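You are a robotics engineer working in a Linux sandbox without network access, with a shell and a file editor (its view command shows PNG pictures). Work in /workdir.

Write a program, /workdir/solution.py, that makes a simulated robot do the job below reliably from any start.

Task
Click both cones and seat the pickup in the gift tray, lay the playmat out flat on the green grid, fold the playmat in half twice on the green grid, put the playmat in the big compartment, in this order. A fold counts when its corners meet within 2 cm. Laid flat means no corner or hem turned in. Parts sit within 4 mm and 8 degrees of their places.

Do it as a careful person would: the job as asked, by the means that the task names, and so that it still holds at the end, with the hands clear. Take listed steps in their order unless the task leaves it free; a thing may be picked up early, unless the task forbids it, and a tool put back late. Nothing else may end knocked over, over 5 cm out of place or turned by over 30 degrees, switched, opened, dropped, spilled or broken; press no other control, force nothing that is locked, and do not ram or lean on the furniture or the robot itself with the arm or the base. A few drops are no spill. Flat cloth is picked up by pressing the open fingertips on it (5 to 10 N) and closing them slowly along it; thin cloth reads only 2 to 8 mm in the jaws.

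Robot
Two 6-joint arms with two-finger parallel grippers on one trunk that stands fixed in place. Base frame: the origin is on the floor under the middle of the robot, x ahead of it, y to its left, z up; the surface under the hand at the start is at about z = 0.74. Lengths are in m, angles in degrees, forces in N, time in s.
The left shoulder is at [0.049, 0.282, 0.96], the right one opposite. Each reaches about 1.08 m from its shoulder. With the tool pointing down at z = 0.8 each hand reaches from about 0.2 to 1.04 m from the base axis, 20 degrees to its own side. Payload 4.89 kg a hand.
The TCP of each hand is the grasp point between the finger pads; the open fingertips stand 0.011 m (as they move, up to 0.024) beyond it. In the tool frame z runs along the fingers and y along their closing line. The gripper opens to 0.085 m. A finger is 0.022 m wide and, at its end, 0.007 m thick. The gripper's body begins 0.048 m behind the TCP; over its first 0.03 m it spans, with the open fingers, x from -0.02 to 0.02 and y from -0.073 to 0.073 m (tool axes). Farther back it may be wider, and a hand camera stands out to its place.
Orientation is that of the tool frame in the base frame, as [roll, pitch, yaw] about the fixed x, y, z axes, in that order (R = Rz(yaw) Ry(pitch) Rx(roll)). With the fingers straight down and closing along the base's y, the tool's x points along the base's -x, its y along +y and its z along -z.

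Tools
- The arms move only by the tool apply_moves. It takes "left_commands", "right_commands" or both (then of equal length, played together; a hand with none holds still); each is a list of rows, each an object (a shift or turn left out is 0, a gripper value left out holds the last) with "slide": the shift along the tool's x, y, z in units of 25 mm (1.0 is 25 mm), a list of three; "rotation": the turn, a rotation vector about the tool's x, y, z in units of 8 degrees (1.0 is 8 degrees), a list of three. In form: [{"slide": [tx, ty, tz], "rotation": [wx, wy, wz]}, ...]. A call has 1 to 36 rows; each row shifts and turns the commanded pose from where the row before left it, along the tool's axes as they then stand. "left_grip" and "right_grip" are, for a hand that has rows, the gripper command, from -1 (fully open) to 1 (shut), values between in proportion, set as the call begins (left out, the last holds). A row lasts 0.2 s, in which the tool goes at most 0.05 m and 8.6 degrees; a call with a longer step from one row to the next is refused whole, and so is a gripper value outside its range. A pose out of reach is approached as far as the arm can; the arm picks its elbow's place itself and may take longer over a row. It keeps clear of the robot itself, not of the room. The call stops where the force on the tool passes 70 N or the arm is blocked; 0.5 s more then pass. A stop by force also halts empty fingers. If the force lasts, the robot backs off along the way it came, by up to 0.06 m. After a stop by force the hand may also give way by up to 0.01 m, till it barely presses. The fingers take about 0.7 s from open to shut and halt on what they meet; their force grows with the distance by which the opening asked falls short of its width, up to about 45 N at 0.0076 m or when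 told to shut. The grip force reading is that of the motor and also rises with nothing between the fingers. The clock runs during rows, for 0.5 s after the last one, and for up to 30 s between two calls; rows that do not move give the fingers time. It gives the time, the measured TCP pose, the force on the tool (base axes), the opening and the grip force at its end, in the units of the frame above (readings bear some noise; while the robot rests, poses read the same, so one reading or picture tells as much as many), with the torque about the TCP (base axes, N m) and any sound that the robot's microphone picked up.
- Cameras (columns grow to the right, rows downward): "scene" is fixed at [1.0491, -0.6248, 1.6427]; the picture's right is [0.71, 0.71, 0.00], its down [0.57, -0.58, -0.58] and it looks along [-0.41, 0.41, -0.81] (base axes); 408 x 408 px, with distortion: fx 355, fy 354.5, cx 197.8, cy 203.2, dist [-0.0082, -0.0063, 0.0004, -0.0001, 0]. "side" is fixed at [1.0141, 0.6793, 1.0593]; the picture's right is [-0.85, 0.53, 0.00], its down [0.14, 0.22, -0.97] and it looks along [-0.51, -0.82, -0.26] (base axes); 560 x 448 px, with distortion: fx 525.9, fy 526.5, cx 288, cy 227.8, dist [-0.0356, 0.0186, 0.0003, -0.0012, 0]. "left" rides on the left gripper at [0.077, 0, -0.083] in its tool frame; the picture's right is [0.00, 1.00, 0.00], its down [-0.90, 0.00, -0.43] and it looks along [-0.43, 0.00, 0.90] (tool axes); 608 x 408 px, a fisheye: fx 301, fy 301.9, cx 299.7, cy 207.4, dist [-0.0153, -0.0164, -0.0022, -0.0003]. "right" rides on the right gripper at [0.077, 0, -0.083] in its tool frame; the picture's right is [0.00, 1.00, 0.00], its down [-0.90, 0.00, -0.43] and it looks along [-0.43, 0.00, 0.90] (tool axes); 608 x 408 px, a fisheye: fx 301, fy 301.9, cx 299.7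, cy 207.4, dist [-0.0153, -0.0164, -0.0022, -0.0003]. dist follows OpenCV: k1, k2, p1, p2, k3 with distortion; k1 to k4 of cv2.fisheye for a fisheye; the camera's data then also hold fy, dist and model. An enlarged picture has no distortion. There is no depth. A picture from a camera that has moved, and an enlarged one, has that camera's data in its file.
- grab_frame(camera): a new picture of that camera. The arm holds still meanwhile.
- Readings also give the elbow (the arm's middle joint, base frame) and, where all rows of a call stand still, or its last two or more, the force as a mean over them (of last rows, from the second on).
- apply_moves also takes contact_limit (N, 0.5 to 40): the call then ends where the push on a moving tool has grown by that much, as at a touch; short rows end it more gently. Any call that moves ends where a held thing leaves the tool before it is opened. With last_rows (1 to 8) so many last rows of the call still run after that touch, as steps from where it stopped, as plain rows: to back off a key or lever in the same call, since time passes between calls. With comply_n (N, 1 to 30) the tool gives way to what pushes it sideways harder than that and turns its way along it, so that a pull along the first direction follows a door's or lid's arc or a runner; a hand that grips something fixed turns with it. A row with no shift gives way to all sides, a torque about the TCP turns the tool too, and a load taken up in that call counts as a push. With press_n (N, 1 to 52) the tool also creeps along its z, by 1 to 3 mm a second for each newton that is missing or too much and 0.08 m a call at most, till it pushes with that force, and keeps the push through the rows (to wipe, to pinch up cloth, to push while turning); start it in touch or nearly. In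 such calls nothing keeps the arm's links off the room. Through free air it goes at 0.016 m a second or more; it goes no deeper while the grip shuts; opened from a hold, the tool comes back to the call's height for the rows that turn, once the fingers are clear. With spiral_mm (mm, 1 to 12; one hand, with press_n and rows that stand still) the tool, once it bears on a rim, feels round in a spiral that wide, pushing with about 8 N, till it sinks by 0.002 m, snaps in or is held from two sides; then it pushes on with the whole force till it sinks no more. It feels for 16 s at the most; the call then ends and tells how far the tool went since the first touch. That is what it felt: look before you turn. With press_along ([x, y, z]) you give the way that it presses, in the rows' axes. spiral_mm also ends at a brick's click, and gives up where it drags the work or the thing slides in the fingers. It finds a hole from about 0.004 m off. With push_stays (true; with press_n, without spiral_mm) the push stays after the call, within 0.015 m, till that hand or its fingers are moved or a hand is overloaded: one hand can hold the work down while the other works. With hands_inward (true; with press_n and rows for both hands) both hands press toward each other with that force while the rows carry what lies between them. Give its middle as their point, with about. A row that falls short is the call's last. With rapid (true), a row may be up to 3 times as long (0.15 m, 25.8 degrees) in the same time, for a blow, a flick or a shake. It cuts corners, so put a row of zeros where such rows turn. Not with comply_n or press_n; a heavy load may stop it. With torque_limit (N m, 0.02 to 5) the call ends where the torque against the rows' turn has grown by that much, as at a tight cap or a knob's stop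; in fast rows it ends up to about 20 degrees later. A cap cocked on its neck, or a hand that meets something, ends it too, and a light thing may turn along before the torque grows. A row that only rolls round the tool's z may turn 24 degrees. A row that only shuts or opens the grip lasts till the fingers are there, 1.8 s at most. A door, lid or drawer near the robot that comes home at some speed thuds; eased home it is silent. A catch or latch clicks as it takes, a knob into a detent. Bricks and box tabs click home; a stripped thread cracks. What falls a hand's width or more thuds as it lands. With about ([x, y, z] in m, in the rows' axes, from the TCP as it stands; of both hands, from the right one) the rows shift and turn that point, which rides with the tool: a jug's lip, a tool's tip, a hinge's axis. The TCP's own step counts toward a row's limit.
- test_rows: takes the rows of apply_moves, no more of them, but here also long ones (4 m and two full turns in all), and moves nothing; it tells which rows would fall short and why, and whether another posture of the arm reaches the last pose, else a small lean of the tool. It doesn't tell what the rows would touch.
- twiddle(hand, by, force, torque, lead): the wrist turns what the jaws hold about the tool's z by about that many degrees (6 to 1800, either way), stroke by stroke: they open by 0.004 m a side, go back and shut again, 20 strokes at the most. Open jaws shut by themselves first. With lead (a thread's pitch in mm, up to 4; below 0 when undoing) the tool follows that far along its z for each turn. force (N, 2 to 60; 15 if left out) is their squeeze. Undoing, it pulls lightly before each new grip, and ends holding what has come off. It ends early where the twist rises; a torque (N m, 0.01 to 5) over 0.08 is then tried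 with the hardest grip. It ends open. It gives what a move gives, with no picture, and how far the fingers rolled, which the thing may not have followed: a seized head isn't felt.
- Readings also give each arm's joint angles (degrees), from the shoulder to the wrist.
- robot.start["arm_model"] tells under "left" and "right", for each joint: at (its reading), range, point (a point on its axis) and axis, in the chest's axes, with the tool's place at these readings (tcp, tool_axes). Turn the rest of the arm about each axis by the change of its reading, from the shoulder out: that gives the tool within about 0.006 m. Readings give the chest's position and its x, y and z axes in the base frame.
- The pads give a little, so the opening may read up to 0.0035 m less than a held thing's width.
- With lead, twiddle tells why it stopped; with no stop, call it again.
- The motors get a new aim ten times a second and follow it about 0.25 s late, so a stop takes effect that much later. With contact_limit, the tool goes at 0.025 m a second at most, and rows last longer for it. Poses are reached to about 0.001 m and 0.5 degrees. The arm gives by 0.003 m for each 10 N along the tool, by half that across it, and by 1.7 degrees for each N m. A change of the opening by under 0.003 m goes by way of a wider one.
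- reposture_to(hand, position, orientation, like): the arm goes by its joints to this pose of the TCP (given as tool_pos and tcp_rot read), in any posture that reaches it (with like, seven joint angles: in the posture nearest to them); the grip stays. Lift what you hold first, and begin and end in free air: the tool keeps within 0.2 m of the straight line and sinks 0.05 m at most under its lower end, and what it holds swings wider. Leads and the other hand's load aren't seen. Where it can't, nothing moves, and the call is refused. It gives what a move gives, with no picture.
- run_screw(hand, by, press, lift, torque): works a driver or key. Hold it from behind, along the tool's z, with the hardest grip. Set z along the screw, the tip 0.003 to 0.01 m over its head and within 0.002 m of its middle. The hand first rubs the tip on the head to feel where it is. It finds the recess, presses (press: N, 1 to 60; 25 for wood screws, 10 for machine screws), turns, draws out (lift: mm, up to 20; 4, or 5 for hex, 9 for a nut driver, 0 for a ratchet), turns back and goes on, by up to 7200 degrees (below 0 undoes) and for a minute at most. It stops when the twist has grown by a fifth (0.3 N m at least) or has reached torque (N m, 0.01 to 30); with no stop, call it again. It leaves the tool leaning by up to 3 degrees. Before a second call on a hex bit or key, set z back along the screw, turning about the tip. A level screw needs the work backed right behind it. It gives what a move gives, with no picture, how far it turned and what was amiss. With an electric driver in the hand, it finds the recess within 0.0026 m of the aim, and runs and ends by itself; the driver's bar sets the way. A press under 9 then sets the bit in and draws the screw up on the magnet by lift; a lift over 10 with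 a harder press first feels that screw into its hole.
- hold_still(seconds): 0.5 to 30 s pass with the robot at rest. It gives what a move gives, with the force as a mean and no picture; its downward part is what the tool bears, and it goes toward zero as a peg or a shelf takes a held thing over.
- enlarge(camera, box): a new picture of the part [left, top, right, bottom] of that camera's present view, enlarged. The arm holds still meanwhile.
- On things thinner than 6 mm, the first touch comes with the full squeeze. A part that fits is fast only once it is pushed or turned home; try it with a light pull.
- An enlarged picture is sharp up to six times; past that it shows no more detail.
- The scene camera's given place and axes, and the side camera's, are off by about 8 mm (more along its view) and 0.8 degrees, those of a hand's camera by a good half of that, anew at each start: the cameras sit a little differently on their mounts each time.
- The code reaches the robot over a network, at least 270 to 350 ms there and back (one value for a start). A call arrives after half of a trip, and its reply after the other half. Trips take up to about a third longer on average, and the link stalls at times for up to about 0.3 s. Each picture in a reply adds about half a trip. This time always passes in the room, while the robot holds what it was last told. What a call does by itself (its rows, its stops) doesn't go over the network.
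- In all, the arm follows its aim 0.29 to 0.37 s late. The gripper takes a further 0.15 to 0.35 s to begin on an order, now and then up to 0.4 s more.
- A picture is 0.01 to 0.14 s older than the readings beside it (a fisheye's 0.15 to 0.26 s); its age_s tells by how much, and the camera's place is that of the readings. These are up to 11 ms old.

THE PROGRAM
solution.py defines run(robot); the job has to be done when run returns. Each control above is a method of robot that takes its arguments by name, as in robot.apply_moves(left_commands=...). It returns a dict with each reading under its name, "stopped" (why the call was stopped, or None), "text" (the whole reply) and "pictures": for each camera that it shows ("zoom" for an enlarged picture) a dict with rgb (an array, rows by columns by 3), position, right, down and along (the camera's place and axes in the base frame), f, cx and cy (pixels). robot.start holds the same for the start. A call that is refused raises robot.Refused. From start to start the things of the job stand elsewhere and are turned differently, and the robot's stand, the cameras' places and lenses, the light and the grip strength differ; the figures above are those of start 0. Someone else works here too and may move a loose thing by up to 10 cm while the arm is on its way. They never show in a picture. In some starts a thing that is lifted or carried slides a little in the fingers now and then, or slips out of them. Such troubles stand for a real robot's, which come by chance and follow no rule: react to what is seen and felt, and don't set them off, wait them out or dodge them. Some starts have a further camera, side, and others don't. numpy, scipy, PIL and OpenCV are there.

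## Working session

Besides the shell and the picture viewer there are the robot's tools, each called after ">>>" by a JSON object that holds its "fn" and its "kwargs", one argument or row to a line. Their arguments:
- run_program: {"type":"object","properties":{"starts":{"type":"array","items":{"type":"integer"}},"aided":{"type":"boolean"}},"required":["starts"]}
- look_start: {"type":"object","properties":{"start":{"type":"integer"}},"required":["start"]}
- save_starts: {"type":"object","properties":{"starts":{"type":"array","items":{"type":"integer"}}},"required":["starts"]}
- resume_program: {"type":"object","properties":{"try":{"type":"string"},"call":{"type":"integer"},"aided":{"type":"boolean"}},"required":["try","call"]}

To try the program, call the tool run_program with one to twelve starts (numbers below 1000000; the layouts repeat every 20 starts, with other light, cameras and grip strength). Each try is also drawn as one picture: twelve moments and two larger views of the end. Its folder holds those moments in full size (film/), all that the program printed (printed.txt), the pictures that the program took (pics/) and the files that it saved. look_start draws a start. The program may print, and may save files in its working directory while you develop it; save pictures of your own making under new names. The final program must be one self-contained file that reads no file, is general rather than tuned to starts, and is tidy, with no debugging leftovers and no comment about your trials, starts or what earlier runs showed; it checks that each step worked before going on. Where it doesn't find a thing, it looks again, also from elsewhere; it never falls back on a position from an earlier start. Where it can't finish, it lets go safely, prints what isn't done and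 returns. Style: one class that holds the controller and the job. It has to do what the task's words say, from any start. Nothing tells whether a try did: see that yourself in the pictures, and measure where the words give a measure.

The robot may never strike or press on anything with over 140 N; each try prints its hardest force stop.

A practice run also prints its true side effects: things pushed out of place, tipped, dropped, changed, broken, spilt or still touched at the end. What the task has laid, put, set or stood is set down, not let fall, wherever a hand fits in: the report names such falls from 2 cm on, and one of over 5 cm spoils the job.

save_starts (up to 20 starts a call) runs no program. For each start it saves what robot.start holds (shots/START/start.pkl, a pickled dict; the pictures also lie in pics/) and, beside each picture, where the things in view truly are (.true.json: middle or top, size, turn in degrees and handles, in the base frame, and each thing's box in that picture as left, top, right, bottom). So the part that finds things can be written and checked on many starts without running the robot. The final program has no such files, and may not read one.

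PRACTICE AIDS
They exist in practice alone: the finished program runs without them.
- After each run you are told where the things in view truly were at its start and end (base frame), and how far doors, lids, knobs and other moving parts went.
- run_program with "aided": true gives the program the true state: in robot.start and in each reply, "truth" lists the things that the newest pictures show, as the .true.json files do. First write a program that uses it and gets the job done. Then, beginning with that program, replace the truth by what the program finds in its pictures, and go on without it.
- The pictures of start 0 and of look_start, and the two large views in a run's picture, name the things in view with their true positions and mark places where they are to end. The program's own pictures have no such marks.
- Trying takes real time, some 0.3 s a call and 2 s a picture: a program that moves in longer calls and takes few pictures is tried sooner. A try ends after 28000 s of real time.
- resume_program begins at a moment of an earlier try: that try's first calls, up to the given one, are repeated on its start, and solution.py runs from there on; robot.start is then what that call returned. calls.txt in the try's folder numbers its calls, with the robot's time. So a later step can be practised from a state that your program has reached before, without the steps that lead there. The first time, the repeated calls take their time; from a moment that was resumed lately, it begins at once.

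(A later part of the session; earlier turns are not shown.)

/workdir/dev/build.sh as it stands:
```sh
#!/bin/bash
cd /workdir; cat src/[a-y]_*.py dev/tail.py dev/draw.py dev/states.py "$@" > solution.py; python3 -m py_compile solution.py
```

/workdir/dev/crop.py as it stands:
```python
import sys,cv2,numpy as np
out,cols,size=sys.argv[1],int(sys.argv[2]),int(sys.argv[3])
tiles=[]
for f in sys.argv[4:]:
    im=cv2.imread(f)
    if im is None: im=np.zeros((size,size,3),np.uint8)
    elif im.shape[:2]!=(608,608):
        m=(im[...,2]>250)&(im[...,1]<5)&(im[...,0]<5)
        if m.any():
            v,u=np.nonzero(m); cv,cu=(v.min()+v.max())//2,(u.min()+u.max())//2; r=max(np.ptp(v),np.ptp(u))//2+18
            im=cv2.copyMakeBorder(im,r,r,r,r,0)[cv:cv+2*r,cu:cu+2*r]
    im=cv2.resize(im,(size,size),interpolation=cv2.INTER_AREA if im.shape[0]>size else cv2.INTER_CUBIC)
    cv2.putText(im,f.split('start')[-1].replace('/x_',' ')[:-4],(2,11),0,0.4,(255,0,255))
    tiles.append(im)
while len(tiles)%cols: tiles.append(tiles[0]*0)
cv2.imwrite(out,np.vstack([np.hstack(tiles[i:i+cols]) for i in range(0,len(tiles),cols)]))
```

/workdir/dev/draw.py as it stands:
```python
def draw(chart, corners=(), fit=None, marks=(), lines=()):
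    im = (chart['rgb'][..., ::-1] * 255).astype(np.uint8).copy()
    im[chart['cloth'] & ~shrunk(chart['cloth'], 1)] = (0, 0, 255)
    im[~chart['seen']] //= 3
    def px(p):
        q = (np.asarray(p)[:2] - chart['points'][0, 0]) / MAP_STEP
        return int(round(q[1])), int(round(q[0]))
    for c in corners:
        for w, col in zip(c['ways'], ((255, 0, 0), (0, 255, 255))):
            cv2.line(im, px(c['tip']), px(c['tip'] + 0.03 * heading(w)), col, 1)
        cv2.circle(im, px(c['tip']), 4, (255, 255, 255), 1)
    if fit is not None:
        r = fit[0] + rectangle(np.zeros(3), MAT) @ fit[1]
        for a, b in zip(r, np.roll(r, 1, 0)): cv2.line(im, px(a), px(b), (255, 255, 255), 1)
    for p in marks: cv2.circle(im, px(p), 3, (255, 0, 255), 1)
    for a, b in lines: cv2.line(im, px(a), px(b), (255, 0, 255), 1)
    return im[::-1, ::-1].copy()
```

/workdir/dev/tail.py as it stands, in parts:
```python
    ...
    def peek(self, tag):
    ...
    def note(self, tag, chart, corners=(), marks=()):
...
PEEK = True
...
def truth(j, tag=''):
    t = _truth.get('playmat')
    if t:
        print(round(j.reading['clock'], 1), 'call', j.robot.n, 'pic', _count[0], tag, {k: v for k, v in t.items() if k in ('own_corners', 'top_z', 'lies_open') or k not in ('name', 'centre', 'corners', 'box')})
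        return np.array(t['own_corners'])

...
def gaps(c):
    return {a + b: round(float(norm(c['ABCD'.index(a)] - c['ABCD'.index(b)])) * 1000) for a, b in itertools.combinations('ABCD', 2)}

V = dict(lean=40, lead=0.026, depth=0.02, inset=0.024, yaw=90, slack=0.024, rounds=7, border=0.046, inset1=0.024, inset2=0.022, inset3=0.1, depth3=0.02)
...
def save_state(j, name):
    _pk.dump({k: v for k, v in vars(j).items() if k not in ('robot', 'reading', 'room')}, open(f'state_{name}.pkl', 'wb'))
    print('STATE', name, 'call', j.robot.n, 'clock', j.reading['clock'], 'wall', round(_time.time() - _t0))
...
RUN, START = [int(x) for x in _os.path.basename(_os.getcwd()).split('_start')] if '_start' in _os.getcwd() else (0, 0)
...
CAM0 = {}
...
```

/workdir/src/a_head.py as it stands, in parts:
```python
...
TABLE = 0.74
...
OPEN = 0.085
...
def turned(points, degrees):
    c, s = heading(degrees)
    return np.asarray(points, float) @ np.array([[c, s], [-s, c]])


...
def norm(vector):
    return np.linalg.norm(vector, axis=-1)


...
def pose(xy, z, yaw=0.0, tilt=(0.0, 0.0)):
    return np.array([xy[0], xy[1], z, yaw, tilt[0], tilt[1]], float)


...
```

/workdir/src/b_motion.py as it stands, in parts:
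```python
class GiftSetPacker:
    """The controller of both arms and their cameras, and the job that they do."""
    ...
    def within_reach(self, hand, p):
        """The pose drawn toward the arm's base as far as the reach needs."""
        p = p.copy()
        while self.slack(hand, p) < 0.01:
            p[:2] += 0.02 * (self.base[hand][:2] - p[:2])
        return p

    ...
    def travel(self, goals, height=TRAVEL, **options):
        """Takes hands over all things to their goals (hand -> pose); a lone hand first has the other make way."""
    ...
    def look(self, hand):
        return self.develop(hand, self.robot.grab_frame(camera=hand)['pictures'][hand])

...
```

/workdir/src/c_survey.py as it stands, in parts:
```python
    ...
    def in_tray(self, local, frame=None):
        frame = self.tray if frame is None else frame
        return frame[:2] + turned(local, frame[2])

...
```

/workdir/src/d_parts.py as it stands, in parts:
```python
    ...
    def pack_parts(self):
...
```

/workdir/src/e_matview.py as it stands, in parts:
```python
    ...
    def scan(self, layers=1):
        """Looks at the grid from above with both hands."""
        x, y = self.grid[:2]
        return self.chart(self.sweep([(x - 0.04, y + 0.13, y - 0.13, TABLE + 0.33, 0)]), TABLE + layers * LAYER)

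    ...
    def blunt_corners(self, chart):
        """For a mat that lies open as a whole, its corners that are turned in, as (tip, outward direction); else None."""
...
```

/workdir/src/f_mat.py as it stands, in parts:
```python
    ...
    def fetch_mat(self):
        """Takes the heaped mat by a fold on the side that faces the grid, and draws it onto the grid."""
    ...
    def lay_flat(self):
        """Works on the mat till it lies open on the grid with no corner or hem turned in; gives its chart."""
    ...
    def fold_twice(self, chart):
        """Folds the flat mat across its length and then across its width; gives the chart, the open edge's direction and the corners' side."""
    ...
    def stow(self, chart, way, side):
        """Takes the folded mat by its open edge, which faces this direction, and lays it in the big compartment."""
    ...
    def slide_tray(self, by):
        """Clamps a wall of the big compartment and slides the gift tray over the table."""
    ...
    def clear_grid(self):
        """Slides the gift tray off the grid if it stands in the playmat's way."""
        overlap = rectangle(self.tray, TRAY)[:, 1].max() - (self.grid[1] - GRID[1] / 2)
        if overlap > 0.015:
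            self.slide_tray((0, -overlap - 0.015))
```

```bash
cd /workdir; cat src/d_parts.py; cat dev/show.sh dev/states.py
```

```text
    # ------------------------------------------------------- cones and pickup

    def hover(self, hand, xy, yaw=0.0, z=TABLE + 0.12, grip=OPEN):
        self.travel({hand: pose(xy, z, yaw)}, settle=2, grips={hand: grip})

    def reaches(self, hand, xy):
        return self.slack(hand, pose(xy, TABLE + 0.16)) > 0.004

    def free_grid(self, pics):
        """Points on the grid and how far each is from whatever stands on it, or from its edge."""
        step = 0.004
        points = lattice(self.grid, GRID + 4 * step, step)
        bare = np.any([sample(pic, colour(pic, 'teal'), at_height(points, TABLE)) > 0.5 for pic in pics], 0)
        bare = ndimage.binary_closing(bare) & (outside(self.grid, GRID, points) < 0)
        return points, ndimage.distance_transform_edt(bare) * step

    def free_spot(self):
        """A bare place on the grid that both hands reach."""
        points, room = self.room
        points, room = points[::4, ::4].reshape(-1, 2), room[::4, ::4].ravel()
        room = np.minimum(room, outside(self.tray, TRAY, points))
        usable = [k for k in np.argsort(-room) if all(self.reaches(hand, points[k] + [0.02, 0]) for hand in HANDS)]
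        require(usable and room[usable[0]] > 0.04, 'there is no free place to set a part down')
        return points[usable[0]]

    def floor_under(self, pic, mask):
        """The height on which a loose part rests: the insert's top, the floor of the gift tray or of the black toy tray, or the table."""
        place = on_plane(pic, outline(mask), INSERT_TOP + 0.01).mean(0)
        if outside(np.r_[self.slot(0), self.tray[2]], (TRAY[0], INSERT_DEPTH), place) < 0:
            return INSERT_TOP
        around = grown(mask, 28) & ~grown(mask, 14) & ~pic['hidden']
        black = (pic['hsv'][..., 2] < 0.45) & ~colour(pic, 'teal')
        return TABLE + TRAY_FLOOR * bool(outside(self.tray, TRAY, place) < 0 or (black & around).sum() > 0.6 * around.sum())

    def see_part(self, hand, kind, near, level=None):
        """The part closest to near, or None: its place and turn, its model if it has fallen over, and the enlarged picture."""
        pic = self.zoom(hand, at_height(near, (level or TABLE) + 0.01), 0.06)
        scale = pic['focus'][0] / (pic['position'][2] - (level or TABLE))
        found = []
        for masks in self.part_masks(pic, kind, scale)[:3]:
            floor = level or self.floor_under(pic, masks[0])
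            place, turn, misfit = self.fit_part(pic, kind, masks, floor, free_height=True)
            self.log('see', kind, place.round(4), round(yaw_of(turn), 1), round(misfit, 5), floor)
            if misfit < 0.0008 and abs(floor + 0.0005 - place[2]) < (0.004 if level else 0.007):
                found.append((*self.fit_part(pic, kind, masks, floor)[:2], None, pic))
            elif level is None:
                place, turn, misfit, model = self.fit_fallen(pic, kind, masks[0], floor)
                self.log('fallen', kind, place.round(4), round(yaw_of(turn), 1), round(misfit, 5), [model is m for m in FALLEN[kind]])
                if misfit < 0.0015:
                    found.append((place, turn, model, pic))
        found = [fit for fit in found if level or all(norm(fit[0][:2] - self.slot(x)) > 0.01 for x in self.seated)]
        return min(found, key=lambda fit: norm(fit[0][:2] - near[:2]), default=None)

    def cone_yaw(self, pic, place):
        """The turn of the hand that keeps its fingers best clear of what stands round a cone."""
        hue, saturation, value = np.moveaxis(pic['hsv'], -1, 0)
        taken = ~colour(pic, 'teal') & ((saturation > 0.3) | (value < 0.55 * np.percentile(value, 90)))
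        taken &= ~grown(silhouette(pic, place + CONE), 8) & ~pic['hidden']

        def cost(yaw):
            fingers = [lattice(np.r_[place[:2] + turned((0, y), yaw), yaw], (0.034, 0.03), 0.002) for y in (-0.03, 0.03)]
            return sample(pic, taken, at_height(np.vstack(fingers), place[2] + 0.02)).mean() + abs(yaw) / 2000

        return min(range(-90, 91, 15), key=cost)

    def pickup_yaw(self, hand, place, turn):
        """The hand's turn for taking the pickup, so that the wrist can bring it to the pocket: bonnet to the tray's -x if possible."""
        options = []
        for flip, reverse in itertools.product((0, 180), (180, 0)):
            take, put = wrap(yaw_of(turn) + flip), wrap(self.tray[2] + reverse + flip)
            fits = self.can_turn(hand, pose(place, 0, take)) and self.can_turn(hand, pose(self.slot(0), 0, put))
            options.append((not fits, reverse == 0, abs(take) + abs(put), take))
        return min(options)[3]

    def approach(self, hand, kind, near):
        """Brings the open hand over a loose part; gives its place and turn, its model if it has fallen, and the yaw to take it at."""
        yaw = 0
        for _ in range(4):
            self.hover(hand, near, yaw, TABLE + 0.12 + 0.03 * (outside(self.tray, TRAY, near) < 0))
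            seen = self.see_part(hand, kind, near)
            if seen is None or not self.reaches(hand, seen[0]):
                return None
            place, turn, fallen, pic = seen
            if fallen is not None:
                wanted = wrap(yaw_of(turn), 180)
            else:
                wanted = self.cone_yaw(pic, place) if kind == 'cone' else self.pickup_yaw(hand, place, turn)
            if norm(place[:2] - near[:2]) < 0.012 and abs(wanted - yaw) < 35:
                break
            near, yaw = place, wanted
        return place, turn, fallen, wanted

    def backed(self, p, by):
        """A pose drawn back along its fingers."""
        return p - np.r_[attitude(p).apply([0, 0, by]), 0, 0, 0]

    def clasp(self, hand, goal, opening, widths):
        """Moves the open fingers round a part and shuts them; tells whether they hold something within this range of widths."""
        self.go(hand, self.backed(goal, 0.035), grip=opening, speed=0.15, settle=2)
        self.go(hand, goal, contact_limit=5, settle=1)
        if not self.reading['stopped']:
            self.rest([hand], grip=0)
            self.say('grasp', hand)
            if widths[0] < self.width(hand) < widths[1]:
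                return True
        self.let_go(hand, opening)
        return False

    def let_go(self, hand, opening):
        self.rest([hand], grip=opening)
        self.go(hand, self.backed(self.aim[hand], 0.07), speed=0.15)

    def set_down(self, hand, xy, yaw, opening=0.05):
        """Stands whatever the hand holds on the table."""
        self.travel({hand: pose(xy, TABLE + 0.062, yaw)}, TABLE + 0.125, settle=1)
        self.feel_down(hand, 0.044)
        self.let_go(hand, opening)

    def grasp(self, hand, kind, place, turn, yaw):
        """Takes an upright part; gives how it sits in the jaws (place and turn in the tool frame, opening), or None."""
        width, opening, depth = (0.014, 0.04, 0.013) if kind == 'cone' else (0.029, 0.05, 0.011)
        if not self.clasp(hand, pose(place, place[2] + depth + tip_length(width), yaw), opening, (width - 0.004, width + 0.004)):
            return None
        now = self.measured(hand)
        back = attitude(now).inv()
        held = back.apply(place - now[:3]), back * (turn if kind == 'pickup' else spin(yaw)), self.width(hand)
        self.go(hand, self.raised(hand, 0.05), speed=0.12, settle=1)
        return self.see_held(hand, kind, held)

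    def move_aside(self, hand, place, yaw):
        """Takes the pickup by its ends, where something stands in the way at its sides, and sets it down in a free place."""
        spot, yaw, length = self.free_spot(), wrap(yaw + 90, 180), np.ptp(PICKUP[:, 0])
        self.hover(hand, place, yaw)
        if not self.clasp(hand, pose(place, place[2] + 0.004 + tip_length(length), yaw), length + 0.016, (length - 0.005, length + 0.005)):
            return place[:2]
        self.set_down(hand, spot, math.copysign(90, yaw), length + 0.016)
        return spot

    def stand_up(self, hand, kind, place, turn, model, yaw):
        """Moves a fallen part to a free place, takes it there with a leaning hand, and leans the other way so that it comes upright."""
        def take(place, model, yaw, lean):
            width = np.ptp(model[:, 1])
            goal = leaning(pose(place, place[2] + SHUT_TIP + (0.0105 if lean else 0.004), yaw), yaw + 180, lean)
            return self.clasp(hand, self.backed(goal, tip_length(width) - SHUT_TIP), min(width + 0.02, OPEN), (0.25 * width, width + 0.004))

        def swing(way):
            return [leaning(pose(spot, TABLE + SHUT_TIP + height, way), way + 180, lean) for height, lean in ((0.09, 45), (0.04, 45), (0.04, -40))]

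        spot, opening = self.free_spot(), min(np.ptp(model[:, 1]) + 0.02, OPEN)
        ways = [way for way in range(-120, 121, 30) if self.margin([{hand: p} for p in swing(way)]) > 0.01]
        require(ways, f'the {kind} has fallen over and cannot be stood up')
        way = max(ways, key=lambda way: min(outside(self.tray, TRAY, spot + 0.08 * heading(way)), 0.08) - abs(abs(way) - 90) / 3000)
        if not take(place, model, yaw, 0):
            return spot
        self.set_down(hand, spot, wrap(yaw + way - yaw_of(turn)), opening)
        seen = self.approach(hand, kind, spot)
        if seen and seen[2] is not None:
            way += wrap(yaw_of(seen[1]) - way)
            self.travel({hand: swing(way)[0]}, settle=1)
            if take(seen[0], seen[2], way, 45):
                self.go(hand, *swing(way)[1:], speed=0.08)
                self.feel_down(hand, 0.035, force=2)
                self.say('righted', hand)
                self.let_go(hand, opening)
        return spot

    def see_held(self, hand, kind, held):
        """How the part now sits in the jaws; None if it is gone or sits badly."""
        if self.width(hand) < 0.005:
            return None
        now = self.measured(hand)
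        tool = attitude(now)
        place, turn = now[:3] + tool.apply(held[0]), tool * held[1]
        if kind == 'cone':
            place += turn.apply([0, 0, (self.width(hand) - held[2]) / CONE_TAPER])
        pic = self.zoom(hand, place + [0, 0, 0.012], 0.035 if kind == 'cone' else 0.05)
        if kind == 'cone':
            shapes = [(colour(pic, 'shaded orange'), CONE)]
        else:
            shapes = [(colour(pic, 'blue') | colour(pic, 'yellow'), PICKUP), (colour(pic, 'yellow'), ROOF)]
        fits = []
        for free in ((0, 1, 4), (0, 1, 2, 4)):
            fit = place, turn
            for margin in (50, 14):
                near = grown(silhouette(pic, fit[0] + fit[1].apply(SHAPE[kind])), margin) & ~shrunk(pic['hidden'], 3)
                cut = [(grown(shrunk(mask & near, 2), 2), model) for mask, model in shapes]
                if min(mask.sum() for mask, _ in cut) < 300:
                    return None
                fit = fit_outline(pic, cut, *fit[:2], free, 0.0002)
            fits.append(fit)
        place, turn, misfit = fits[int(fits[1][2] < fits[0][2] - 0.0002)]
        self.log('held', held[0].round(4), [(tool.inv().apply(f[0] - now[:3]).round(4), round(f[2], 5)) for f in fits], turn.as_euler('zyx', degrees=True).round(1))
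        if misfit > 0.0008 or norm(place - now[:3]) > 0.06 or turn.apply([0, 0, 1])[2] < math.cos(math.radians(25)):
            return None
        return tool.inv().apply(place - now[:3]), tool.inv() * turn, self.width(hand)

    def holding_at(self, held, xy, z, yaw):
        """The hand pose that brings the held part to this place and turn; a lean of a few degrees is left as it is."""
        goal = pose_of(np.zeros(3), spin(yaw) * held[1].inv())
        if norm(goal[4:]) < 3:
            goal[4:] = 0
        goal[:3] = at_height(xy, z) - attitude(goal).apply(held[0])
        return goal

    def slot(self, x):
        return self.in_tray((x, INSERT_Y))

    def see_insert(self, hand):
        """Renews the tray's frame from the insert's seams; tells whether they showed."""
        frame = self.fit_insert(self.zoom(hand, at_height(self.slot(0), INSERT_TOP), 0.12), self.tray)
        if frame is not None:
            self.tray = frame
        return frame is not None

    def see_peg(self, hand, x):
        """Shifts the tray's frame onto a peg, a dark spot on the white insert; tells whether it showed."""
        step = 0.0002
        points = at_height(lattice(np.r_[self.slot(x), 0], (0.036, 0.036), step), INSERT_TOP + PEG_HEIGHT / 2)
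        pic = self.zoom(hand, points.mean((0, 1)), 0.03)
        clear = sample(pic, pic['hidden'] | grown(colour(pic, 'shaded orange') | colour(pic, 'blue'), 3), points) == 0
        value = sample(pic, pic['hsv'][..., 2], points)
        if clear.mean() < 0.4:
            return False
        dark, white = np.percentile(value[clear], [1.5, 50])
        for peg in patches(cleaned(clear & (value < (dark + white) / 2), 3), 1, 5e-5 / step ** 2):
            size = cv2.minAreaRect(points[peg][:, :2].astype(np.float32))[1]
            self.log('peg', (points[peg].mean(0)[:2] - self.slot(x)).round(4), np.round(size, 4), round(dark / white, 2))
            if dark < 0.75 * white and 0.007 < min(size) < 0.014 and max(size) < 0.018 and not (peg & ~shrunk(np.pad(clear[1:-1, 1:-1], 1), 2)).any():
                self.tray[:2] += points[peg].mean(0)[:2] - self.slot(x)
                return True
        return False

    def line_up(self, hand, kind, held, x, yaw, height):
        """Brings the held part to this height over its slot, by sight of both; gives how it is held, or None."""
        for attempt in range(5):
            over = self.holding_at(held, self.slot(x), INSERT_TOP + 0.045, yaw())
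            ahead = (0.01 if kind == 'cone' else 0) + 0.04 * (attempt in (2, 3))
            self.travel({hand: over + np.r_[ahead * heading(over[3]), 0, 0, 0, 0]}, TABLE + 0.125, settle=2)
            if self.width(hand) < 0.005:
                return None
            before = self.slot(x)
            if not (self.see_peg(hand, x) if kind == 'cone' else self.see_insert(hand)):
                self.renew_tray(hand)
            elif norm(self.slot(x) - before) < 0.015:
                break
        else:
            return None
        self.go(hand, self.holding_at(held, self.slot(x), INSERT_TOP + height + 0.012, yaw()), speed=0.1, settle=2)
        held = self.see_held(hand, kind, held)
        if held is not None:
            self.home_in(hand, self.holding_at(held, self.slot(x), INSERT_TOP + height, yaw()))
        return held

    def renew_tray(self, hand):
        """Looks again, from higher up, where the gift tray stands."""
        for back in (0.0, 0.1):
            self.travel({hand: self.within_reach(hand, pose(self.tray[:2] + (0.04 - back, 0), TABLE + 0.27))}, settle=1)
            frame = self.spot_tray([self.look(hand)])
            if frame is not None:
                self.tray = frame
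                return

    def sunk(self, hand, held):
        """How far the held part's foot is below the top of the insert."""
        now = self.measured(hand)
        return INSERT_TOP - now[2] - attitude(now).apply(held[0])[2]
< truncated lines 268-287 >
...e
            self.go(hand, self.raised(hand, 0.03), speed=0.06)
        return False

    def is_fast(self, hand):
        """Tries with a light pull whether the held part is fixed."""
        self.go(hand, self.raised(hand, 0.012), speed=0.006, settle=2)
        return self.reading[hand + '_force'][2] < -2.5

    def seat_pickup(self, hand, held):
        """Lowers the held pickup into its pocket; tells whether it went in."""
        reverse = min((180, 0), key=lambda r: (not self.can_turn(hand, self.holding_at(held, self.slot(0), 0, self.tray[2] + r)), -r))
        for attempt in range(3):
            held = self.line_up(hand, 'pickup', held, 0, lambda: self.tray[2] + reverse, 0.003)
            if held is None:
                return False
            self.feel_down(hand, POCKET_DEPTH + 0.006, force=3, speed=0.012)
            self.say('touch %.4f' % self.sunk(hand, held), hand)
            if attempt and self.sunk(hand, held) < POCKET_DEPTH / 2:
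                self.rest([hand], 3, press_n=6, spiral_mm=4)
                self.say('spiral %.4f' % self.sunk(hand, held), hand)
            if self.sunk(hand, held) > POCKET_DEPTH / 2:
                self.let_go(hand, 0.045)
                return True
            self.go(hand, self.raised(hand, 0.03), speed=0.06)
        return False

    def is_seated(self, hand, kind, x):
        """Looks whether a part sits in its slot."""
        level = INSERT_TOP - (POCKET_DEPTH if kind == 'pickup' else 0)
        self.hover(hand, self.slot(x), self.aim[hand][3], TABLE + 0.15)
        self.see_insert(hand)
        seen = self.see_part(hand, kind, self.slot(x), level)
        if seen is None:
            return False
        askew = abs(wrap(yaw_of(seen[1]) - self.tray[2], 180)) if kind == 'pickup' else 0
        self.log('seated', kind, (seen[0][:2] - self.slot(x)).round(4), round(askew, 1))
        return norm(seen[0][:2] - self.slot(x)) < (0.007 if kind == 'cone' else 0.004) and askew < 7

    def next_part(self, kind):
        """Where the next loose part of this kind is; looks round for it if that isn't known."""
        def loose(pics):
            self.room = self.free_grid(pics)
            return self.spot_parts(pics, kind) or None

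        if not self.loose[kind]:
            self.loose[kind] = self.search(loose)
        require(self.loose[kind], f'the {kind} was not found')
        return self.loose[kind].pop(0)

    def pack_part(self, kind, x):
        """Gets a cone or the pickup into the slot at x along the insert."""
        missed = None
        for _ in range(14):
            near = self.next_part(kind)
            able = [hand for hand in HANDS[::-1] if self.reaches(hand, near)]
            if not able:
                continue
            hand = max(able, key=lambda h: min(self.slack(h, pose(p, TABLE + 0.16)) for p in (near, self.slot(x))))
            seen = self.approach(hand, kind, near)
            if seen is None:
                continue
            place, turn, fallen, yaw = seen
            if fallen is not None:
                self.loose[kind].insert(0, self.stand_up(hand, kind, *seen))
                continue
            if missed is not None and norm(place - missed) < 0.004:
                missed, yaw = None, wrap(yaw + 90 * (kind == 'cone'), 180)
                if kind == 'pickup':
                    self.loose[kind].insert(0, self.move_aside(hand, place, yaw))
                    continue
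            else:
                missed = place
            held = self.grasp(hand, kind, place, turn, yaw)
            if held and self.reaches(hand, self.slot(x)) and (self.click_cone(hand, held, x) if kind == 'cone' else self.seat_pickup(hand, held)):
                if self.is_seated(hand, kind, x):
                    self.seated.append(x)
                    return
                self.loose[kind].insert(0, self.slot(x))
            elif 0.005 < self.width(hand) < 0.035:
                spot = self.free_spot()
                self.set_down(hand, spot, 0)
                self.loose[kind].insert(0, spot)
            else:
                self.loose[kind] = []
        require(False, f'the {kind} could not be put in its place')

    def pack_parts(self):
        pics = self.survey()
        self.room = self.free_grid(pics)
        self.tray = self.spot_tray(pics)
        if self.tray is None:
            self.tray = self.search(self.spot_tray)
        require(self.tray is not None, 'the gift tray was not found')
        self.loose = {kind: self.spot_parts(pics, kind) for kind in ('cone', 'pickup')}
        for kind, x in (('cone', -PEG_X), ('cone', PEG_X), ('pickup', 0)):
            self.pack_part(kind, x)
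#!/bin/bash
# show.sh run_dir cols size
cd /workdir; grep -v "own_corners" runs/$1/log.txt | sed 's/ F \[[^]]*\]//; s/array//g' | cut -c1-210; python3 dev/crop.py /tmp/m.png ${2:-6} ${3:-260} runs/$1/x_*.png
import base64 as _b64
STATES=_pk.loads(_b64.b64decode('gASVvRAAAAAAAAB9lChLAH2UKIwFbW91bnSUfZQojARsZWZ0lIwWbnVtcHkuX2NvcmUubXVsdGlhcnJheZSMDF9yZWNvbnN0cnVjdJSTlIwFbnVtcHmUjAduZGFycmF5lJOUSwCFlEMBYpSHlFKUKEsBSwaFlGgIjAVkdHlwZZSTlIwCZjiUiYiHlFKUKEsDjAE8lE5OTkr/////Sv////9LAHSUYolDMLk6XUUIgGQ/wVwwVzIyZL8YW5UibxhrP2zNedaSh3A/VRskTG1HdT8QM6hzZnRrv5R0lGKMBXJpZ2h0lGgHaApLAIWUaAyHlFKUKEsBSwaFlGgUiUMw74d74wHSVz+SrDvjV+gVv5nq7kg8DHM//euAm5KPY7/lWxiRR4+Av23Fh7gpzEc/lHSUYnWMBGdhaW6UfZQoaARoB2gKSwCFlGgMh5RSlChLAUsDhZRoEYwCZjSUiYiHlFKUKEsDaBVOTk5K/////0r/////SwB0lGKJQwyWfG4/b9V8PwAAgD+UdJRiaBloB2gKSwCFlGgMh5RSlChLAUsDhZRoKIlDDBBTez8AAIA/B7Z7P5R0lGJ1jARiYXNllH2UKGgEaAdoCksAhZRoDIeUUpQoSwFLA4WUaBSJQxjarPpcbcWuPx3J5T+k39o/mnecoiO57j+UdJRiaBloB2gKSwCFlGgMh5RSlChLAUsDhZRoFIlDGNqs+lxtxa4/pSxDHOvi2r+ad5yiI7nuP5R0lGJ1jARncmlklGgHaApLAIWUaAyHlFKUKEsBSwOFlGgUiUMYCUIEOEcz4z+8a3VP5+S2vwSWhbexP08/lHSUYowEdHJheZRoB2gKSwCFlGgMh5RSlChLAUsDhZRoFIlDGBKExAY6T+Q/QweTYS8P3b+zw2QwifBoQJR0lGKMBmNhbWVyYZR9lCiMBGxlZnSUfZQojA5naXZlbl9wb3NpdGlvbpRoB2gKSwCFlGgMh5RSlChLAUsDhZRoEYwCZjiUiYiHlFKUKEsDaBVOTk5K/////0r/////SwB0lGKJQxiq3TyAGJyzP1ZVrODkczG/gS9MpgpGtb+UdJRijApnaXZlbl9heGVzlGgHaApLAIWUaAyHlFKUKEsBSwNLA4aUaFmJQ0gvLd3jwSdVv3WgAcSP4ey/z3nr6jWP279Extcn/v/vP03nQGkJ9VC/vO5BVaEsS78DFlcT69czP5i0C9I4j9u/pS1W55Dh7D+UdJRijARzaXpllGgHaApLAIWUaAyHlFKUKEsBSwKFlGgRjAJpOJSJiIeUUpQoSwNoFU5OTkr/////Sv////9LAHSUYolDEGACAAAAAAAAmAEAAAAAAACUdJRijAVmb2N1c5RoB2gKSwCFlGgMh5RSlChLAUsChZRoFIlDEAAAAAAA0HJAZmZmZmbeckCUdJRijAZjZW50cmWUaAdoCksAhZRoDIeUUpQoSwFLAoWUaBSJQxAzMzMzM7tyQM3MzMzM7GlAlHSUYowEZGlzdJRoB2gKSwCFlGgMh5RSlChLAUsEhZRoFIlDIEvIBz2bVY+/CRueXinLkL8vbqMBvAViv2EyVTAqqTO/lHSUYnWMBXJpZ2h0lH2UKGhSaAdoCksAhZRoDIeUUpQoSwFLA4WUaFmJQxhv+Q/pt6+zPyuq8dJNYlA/wUs3iUFgtb+UdJRiaF1oB2gKSwCFlGgMh5RSlChLAUsDSwOGlGhZiUNItXqGWwNNEz+Q43mIJOPsvwKlmlKciNu/gmrk+v//7z8jYnfzKpQePzBnhVsDTRO//6928yqUHj8GemNInIjbv5DjeYgk4+w/lHSUYmhkaAdoCksAhZRoDIeUUpQoSwFLAoWUaGuJQxBgAgAAAAAAAJgBAAAAAAAAlHSUYmhvaAdoCksAhZRoDIeUUpQoSwFLAoWUaBSJQxAAAAAAANByQGZmZmZm3nJAlHSUYmh2aAdoCksAhZRoDIeUUpQoSwFLAoWUaBSJQxAzMzMzM7tyQM3MzMzM7GlAlHSUYmh9aAdoCksAhZRoDIeUUpQoSwFLBIWUaBSJQyBLyAc9m1WPvwkbnl4py5C/L26jAbwFYr9hMlUwKqkzv5R0lGJ1dXVLDH2UKGgCfZQojARsZWZ0lGgHaApLA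IWUaAyHlFKUKEsBSwaFlGgRjAJmOJSJiIeUUpQoSwNoFU5OTkr/////Sv////9LAHSUYolDMO2g7G48Fzs/jX1XNdDhT7/7jCpkR5aIPyO3ZZpMZF+/gEx18uKgZr8cnsZE9M/1PpR0lGKMBXJpZ2h0lGgHaApLAIWUaAyHlFKUKEsBSwaFlGiziUMwjHjbBuGjaD9zU6skWEZtPwbJRXKRA3G/LygivQPkgr//9u1V55V8P9bhAbnva0Y/lHSUYnVoIH2UKGisaAdoCksAhZRoDIeUUpQoSwFLA4WUaBGMAmY0lImIh5RSlChLA2gVTk5OSv////9K/////0sAdJRiiUMMB4BwP9v3eD8AAIA/lHSUYmi3aAdoCksAhZRoDIeUUpQoSwFLA4WUaMWJQwwAAIA/v3N2Pzp3bz+UdJRidWgyfZQoaKxoB2gKSwCFlGgMh5RSlChLAUsDhZRos4lDGJaQD3o2q64/4XoUrkfh2j990LNZ9bnuP5R0lGJot2gHaApLAIWUaAyHlFKUKEsBSwOFlGiziUMYlpAPejarrj/hehSuR+Hav33Qs1n1ue4/lHSUYnVoQGgHaApLAIWUaAyHlFKUKEsBSwOFlGiziUMYzeZOFgGa4T+5FBzVBraDPzlKAkGG08E/lHSUYmhHaAdoCksAhZRoDIeUUpQoSwFLA4WUaLOJQxjuVcotUHXiP1j9Cpb/s6u/akMI/Uq1Z0CUdJRiaE59lChoUH2UKGhSaAdoCksAhZRoDIeUUpQoSwFLA4WUaFmJQxijTkATYcOzP1IzVTAqqTO/ob3BFyZTtb+UdJRiaF1oB2gKSwCFlGgMh5RSlChLAUsDSwOGlGhZiUNI5XhfOdC1Ub/B5WI1FOTsv7eLrXiohNu/9eidVP7/7z+cgvvD485Gv3MHFxtGPlG/AdxABzlURT/o4K3Oq4TbvxDddkcU5Ow/lHSUYmhkaAdoCksAhZRoDIeUUpQoSwFLAoWUaGuJQxBgAgAAAAAAAJgBAAAAAAAAlHSUYmhvaAdoCksAhZRoDIeUUpQoSwFLAoWUaLOJQxAAAAAAANByQGZmZmZm3nJAlHSUYmh2aAdoCksAhZRoDIeUUpQoSwFLAoWUaLOJQxAzMzMzM7tyQM3MzMzM7GlAlHSUYmh9aAdoCksAhZRoDIeUUpQoSwFLBIWUaLOJQyBLyAc9m1WPvwkbnl4py5C/L26jAbwFYr9hMlUwKqkzv5R0lGJ1aIR9lChoUmgHaApLAIWUaAyHlFKUKEsBSwOFlGhZiUMYt2sJ+aBnsz9WqvHSTWJAv/GgZ7Pqc7W/lHSUYmhdaAdoCksAhZRoDIeUUpQoSwFLA0sDhpRoWYlDSKveWednMFC/eGf0B1ri7L8Iklwt6Yvbv9C+ssz+/+8/RL60/OdvR78ashKVNRNKvwL4yTWb5To/h90WceuL27+8GgBuWuLsP5R0lGJoZGgHaApLAIWUaAyHlFKUKEsBSwKFlGhriUMQYAIAAAAAAACYAQAAAAAAAJR0lGJob2gHaApLAIWUaAyHlFKUKEsBSwKFlGiziUMQAAAAAADQckBmZmZmZt5yQJR0lGJodmgHaApLAIWUaAyHlFKUKEsBSwKFlGiziUMQMzMzMzO7ckDNzMzMzOxpQJR0lGJofWgHaApLAIWUaAyHlFKUKEsBSwSFlGiziUMgS8gHPZtVj78JG55eKcuQvy9uowG8BWK/YTJVMCqpM7+UdJRidXV1SxN9lChoAn2UKIwEbGVmdJRoB2gKSwCFlGgMh5RSlChLAUsGhZRoEYwCZjiUiYiHlFKUKEsDaBVOTk5K/////0r/////SwB0lGKJQzBjaZHkEwdlP2T7vj2lAWs/eB5qqPe5eb9+IoctQCBTP2IwwjSFIlk/yZgvDIbLYD+UdJRijAVyaWdodJRoB2gKSwCFlGgMh5RSlChLAUsGhZRqPAEAAIlDMPcjiyjPaGQ/rXUTb4sPTL9rXuOXA55jP78GG7MBtGe/dkxS965nVT9Wd3hLTXRoP5R0lGJ1aCB9lChqNQEAAGgHaApLAIWUaAyHlFKUKEsBSwOFlGgRjAJmNJSJiIeUUpQoSwNoFU5OTkr/////Sv////9LAHSUYolDDEKGZj+rxnk/AACAP5R0lGJqQAEAAGgHaApLAIWUaAyHlFKUKEsBSwOFlGpOAQAAiUMM3AF/PwAAgD9p+Xg/lHSUYnVoMn2UKGo1AQAAaAdoCksAhZRoDIeUUpQoSwFLA4WUajwBAACJQxjarPpcbcWuPy6QoPgx5to/1sVtNIC37j+UdJRiakABAABoB2gKSwCFlGgMh5RSlChLAUsDhZRqPAEAAIlDGNqs+lxtxa4/lGWIY13c2r/WxW00gLfuP5R0lGJ1aEBoB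2gKSwCFlGgMh5RSlChLAUsDhZRqPAEAAIlDGKQna1b7Z+Y/NhKeyATrtr/YoveTJcnBP5R0lGJoR2gHaApLAIWUaAyHlFKUKEsBSwOFlGo8AQAAiUMYX6VuT0915z9lf1MqIt3evxGseNTkY2dAlHSUYmhOfZQoaFB9lChoUmgHaApLAIWUaAyHlFKUKEsBSwOFlGhZiUMYT2uad5yisz+tRBzr4jY6v5H2Bl+YTLW/lHSUYmhdaAdoCksAhZRoDIeUUpQoSwFLA0sDhpRoWYlDSEiavrflrEY/78AfZEvj7L+C65ju9ofbv+XZzrL8/+8/I0/5EEt+FL/zXmcIQAtdP4CgCVUxxVq/S5GaPPmH27+YSBZMSOPsP5R0lGJoZGgHaApLAIWUaAyHlFKUKEsBSwKFlGhriUMQYAIAAAAAAACYAQAAAAAAAJR0lGJob2gHaApLAIWUaAyHlFKUKEsBSwKFlGo8AQAAiUMQAAAAAADQckBmZmZmZt5yQJR0lGJodmgHaApLAIWUaAyHlFKUKEsBSwKFlGo8AQAAiUMQMzMzMzO7ckDNzMzMzOxpQJR0lGJofWgHaApLAIWUaAyHlFKUKEsBSwSFlGo8AQAAiUMgS8gHPZtVj78JG55eKcuQvy9uowG8BWK/YTJVMCqpM7+UdJRidWiEfZQoaFJoB2gKSwCFlGgMh5RSlChLAUsDhZRoWYlDGNf5fmq8dLM/k5CmlhF2ZTwRaCJseHq1v5R0lGJoXWgHaApLAIWUaAyHlFKUKEsBSwNLA4aUaFmJQ0hU8E3HHRhJPxTJ3FSq4uy/v7dHPZqK278sNjrP/P/vP43o4cr9p/E+jYMCsvCTXD8Avfsde61Zv5KFlhiditu/X46Ceqfi7D+UdJRiaGRoB2gKSwCFlGgMh5RSlChLAUsChZRoa4lDEGACAAAAAAAAmAEAAAAAAACUdJRiaG9oB2gKSwCFlGgMh5RSlChLAUsChZRqPAEAAIlDEAAAAAAA0HJAZmZmZmbeckCUdJRiaHZoB2gKSwCFlGgMh5RSlChLAUsChZRqPAEAAIlDEDMzMzMzu3JAzczMzMzsaUCUdJRiaH1oB2gKSwCFlGgMh5RSlChLAUsEhZRqPAEAAIlDIEvIBz2bVY+/CRueXinLkL8vbqMBvAViv2EyVTAqqTO/lHSUYnV1dXUu'))

def resumed(robot, start):
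    j = GiftSetPacker.__new__(GiftSetPacker)
    j.robot, j.reading = robot, robot.start
    vars(j).update(STATES[start])
    j.aim = {h: j.measured(h) for h in HANDS}
    j.loose = {}
    return j
```

```bash
cd /workdir; sed -i 's# dev/states.py##' dev/build.sh; cat > dev/e32.py <<'EOF'
ORDER = [20, 22, 23, 24, 26, 27, 28, 29, 33, 36, 38, 39]

@logged
def run(robot):
    global CAMS, PEEK
    CAMS = list(robot.start['pictures'])
    CAM0.update(robot.start['pictures'])
    n = ORDER.index(START)
    V.update(border=0.05, rounds=5, inset3=(0.024, 0.05, 0.1)[n % 3])
    if n % 2:
        V.update(yaw=0, depth=0.014, inset=0.021, lead=0.014, slack=0.04)
    print('VARIANT', V)
    j = GiftSetPacker(robot)
    try:
        j.pack_parts()
    except RuntimeError as e:
        print('RIGID FAILED', e)
    save_state(j, 'rigid')
    j.home = j.tray.copy()
    j.clear_grid()
    j.fetch_mat()
    try:
        ch = j.lay_flat()
    except RuntimeError as e:
        print('FLAT FAILED', e)
        ch = j.scan()
        if j.blunt_corners(ch) is None:
            return
    folded = j.fold_twice(ch)
    if not folded:
        print('FOLD FAILED'); j.note('failed', j.scan()); return
    print('STOW', j.stow(*folded))
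    j.peek('stowed')
    if norm(j.home[:2] - j.tray[:2]) > 0.02:
        j.slide_tray(j.home[:2] - j.tray[:2])
    j.travel({'right': j.within_reach('right', pose(j.in_tray((0, 0.02)) - [0.05, 0], TABLE + 0.26))}, settle=1, grips={'right': OPEN})
    pic = j.look('right')
    cv2.imwrite('x_99_end.png', (pic['rgb'][..., ::-1] * 255).astype(np.uint8))
    c = truth(j, 'end')
    print('END gaps', gaps(c), 'in tray', turned(c[:, :2] - j.tray[:2], -j.tray[2]).round(3).tolist())
EOF
dev/build.sh dev/e32.py
```

```text
(no output)
```

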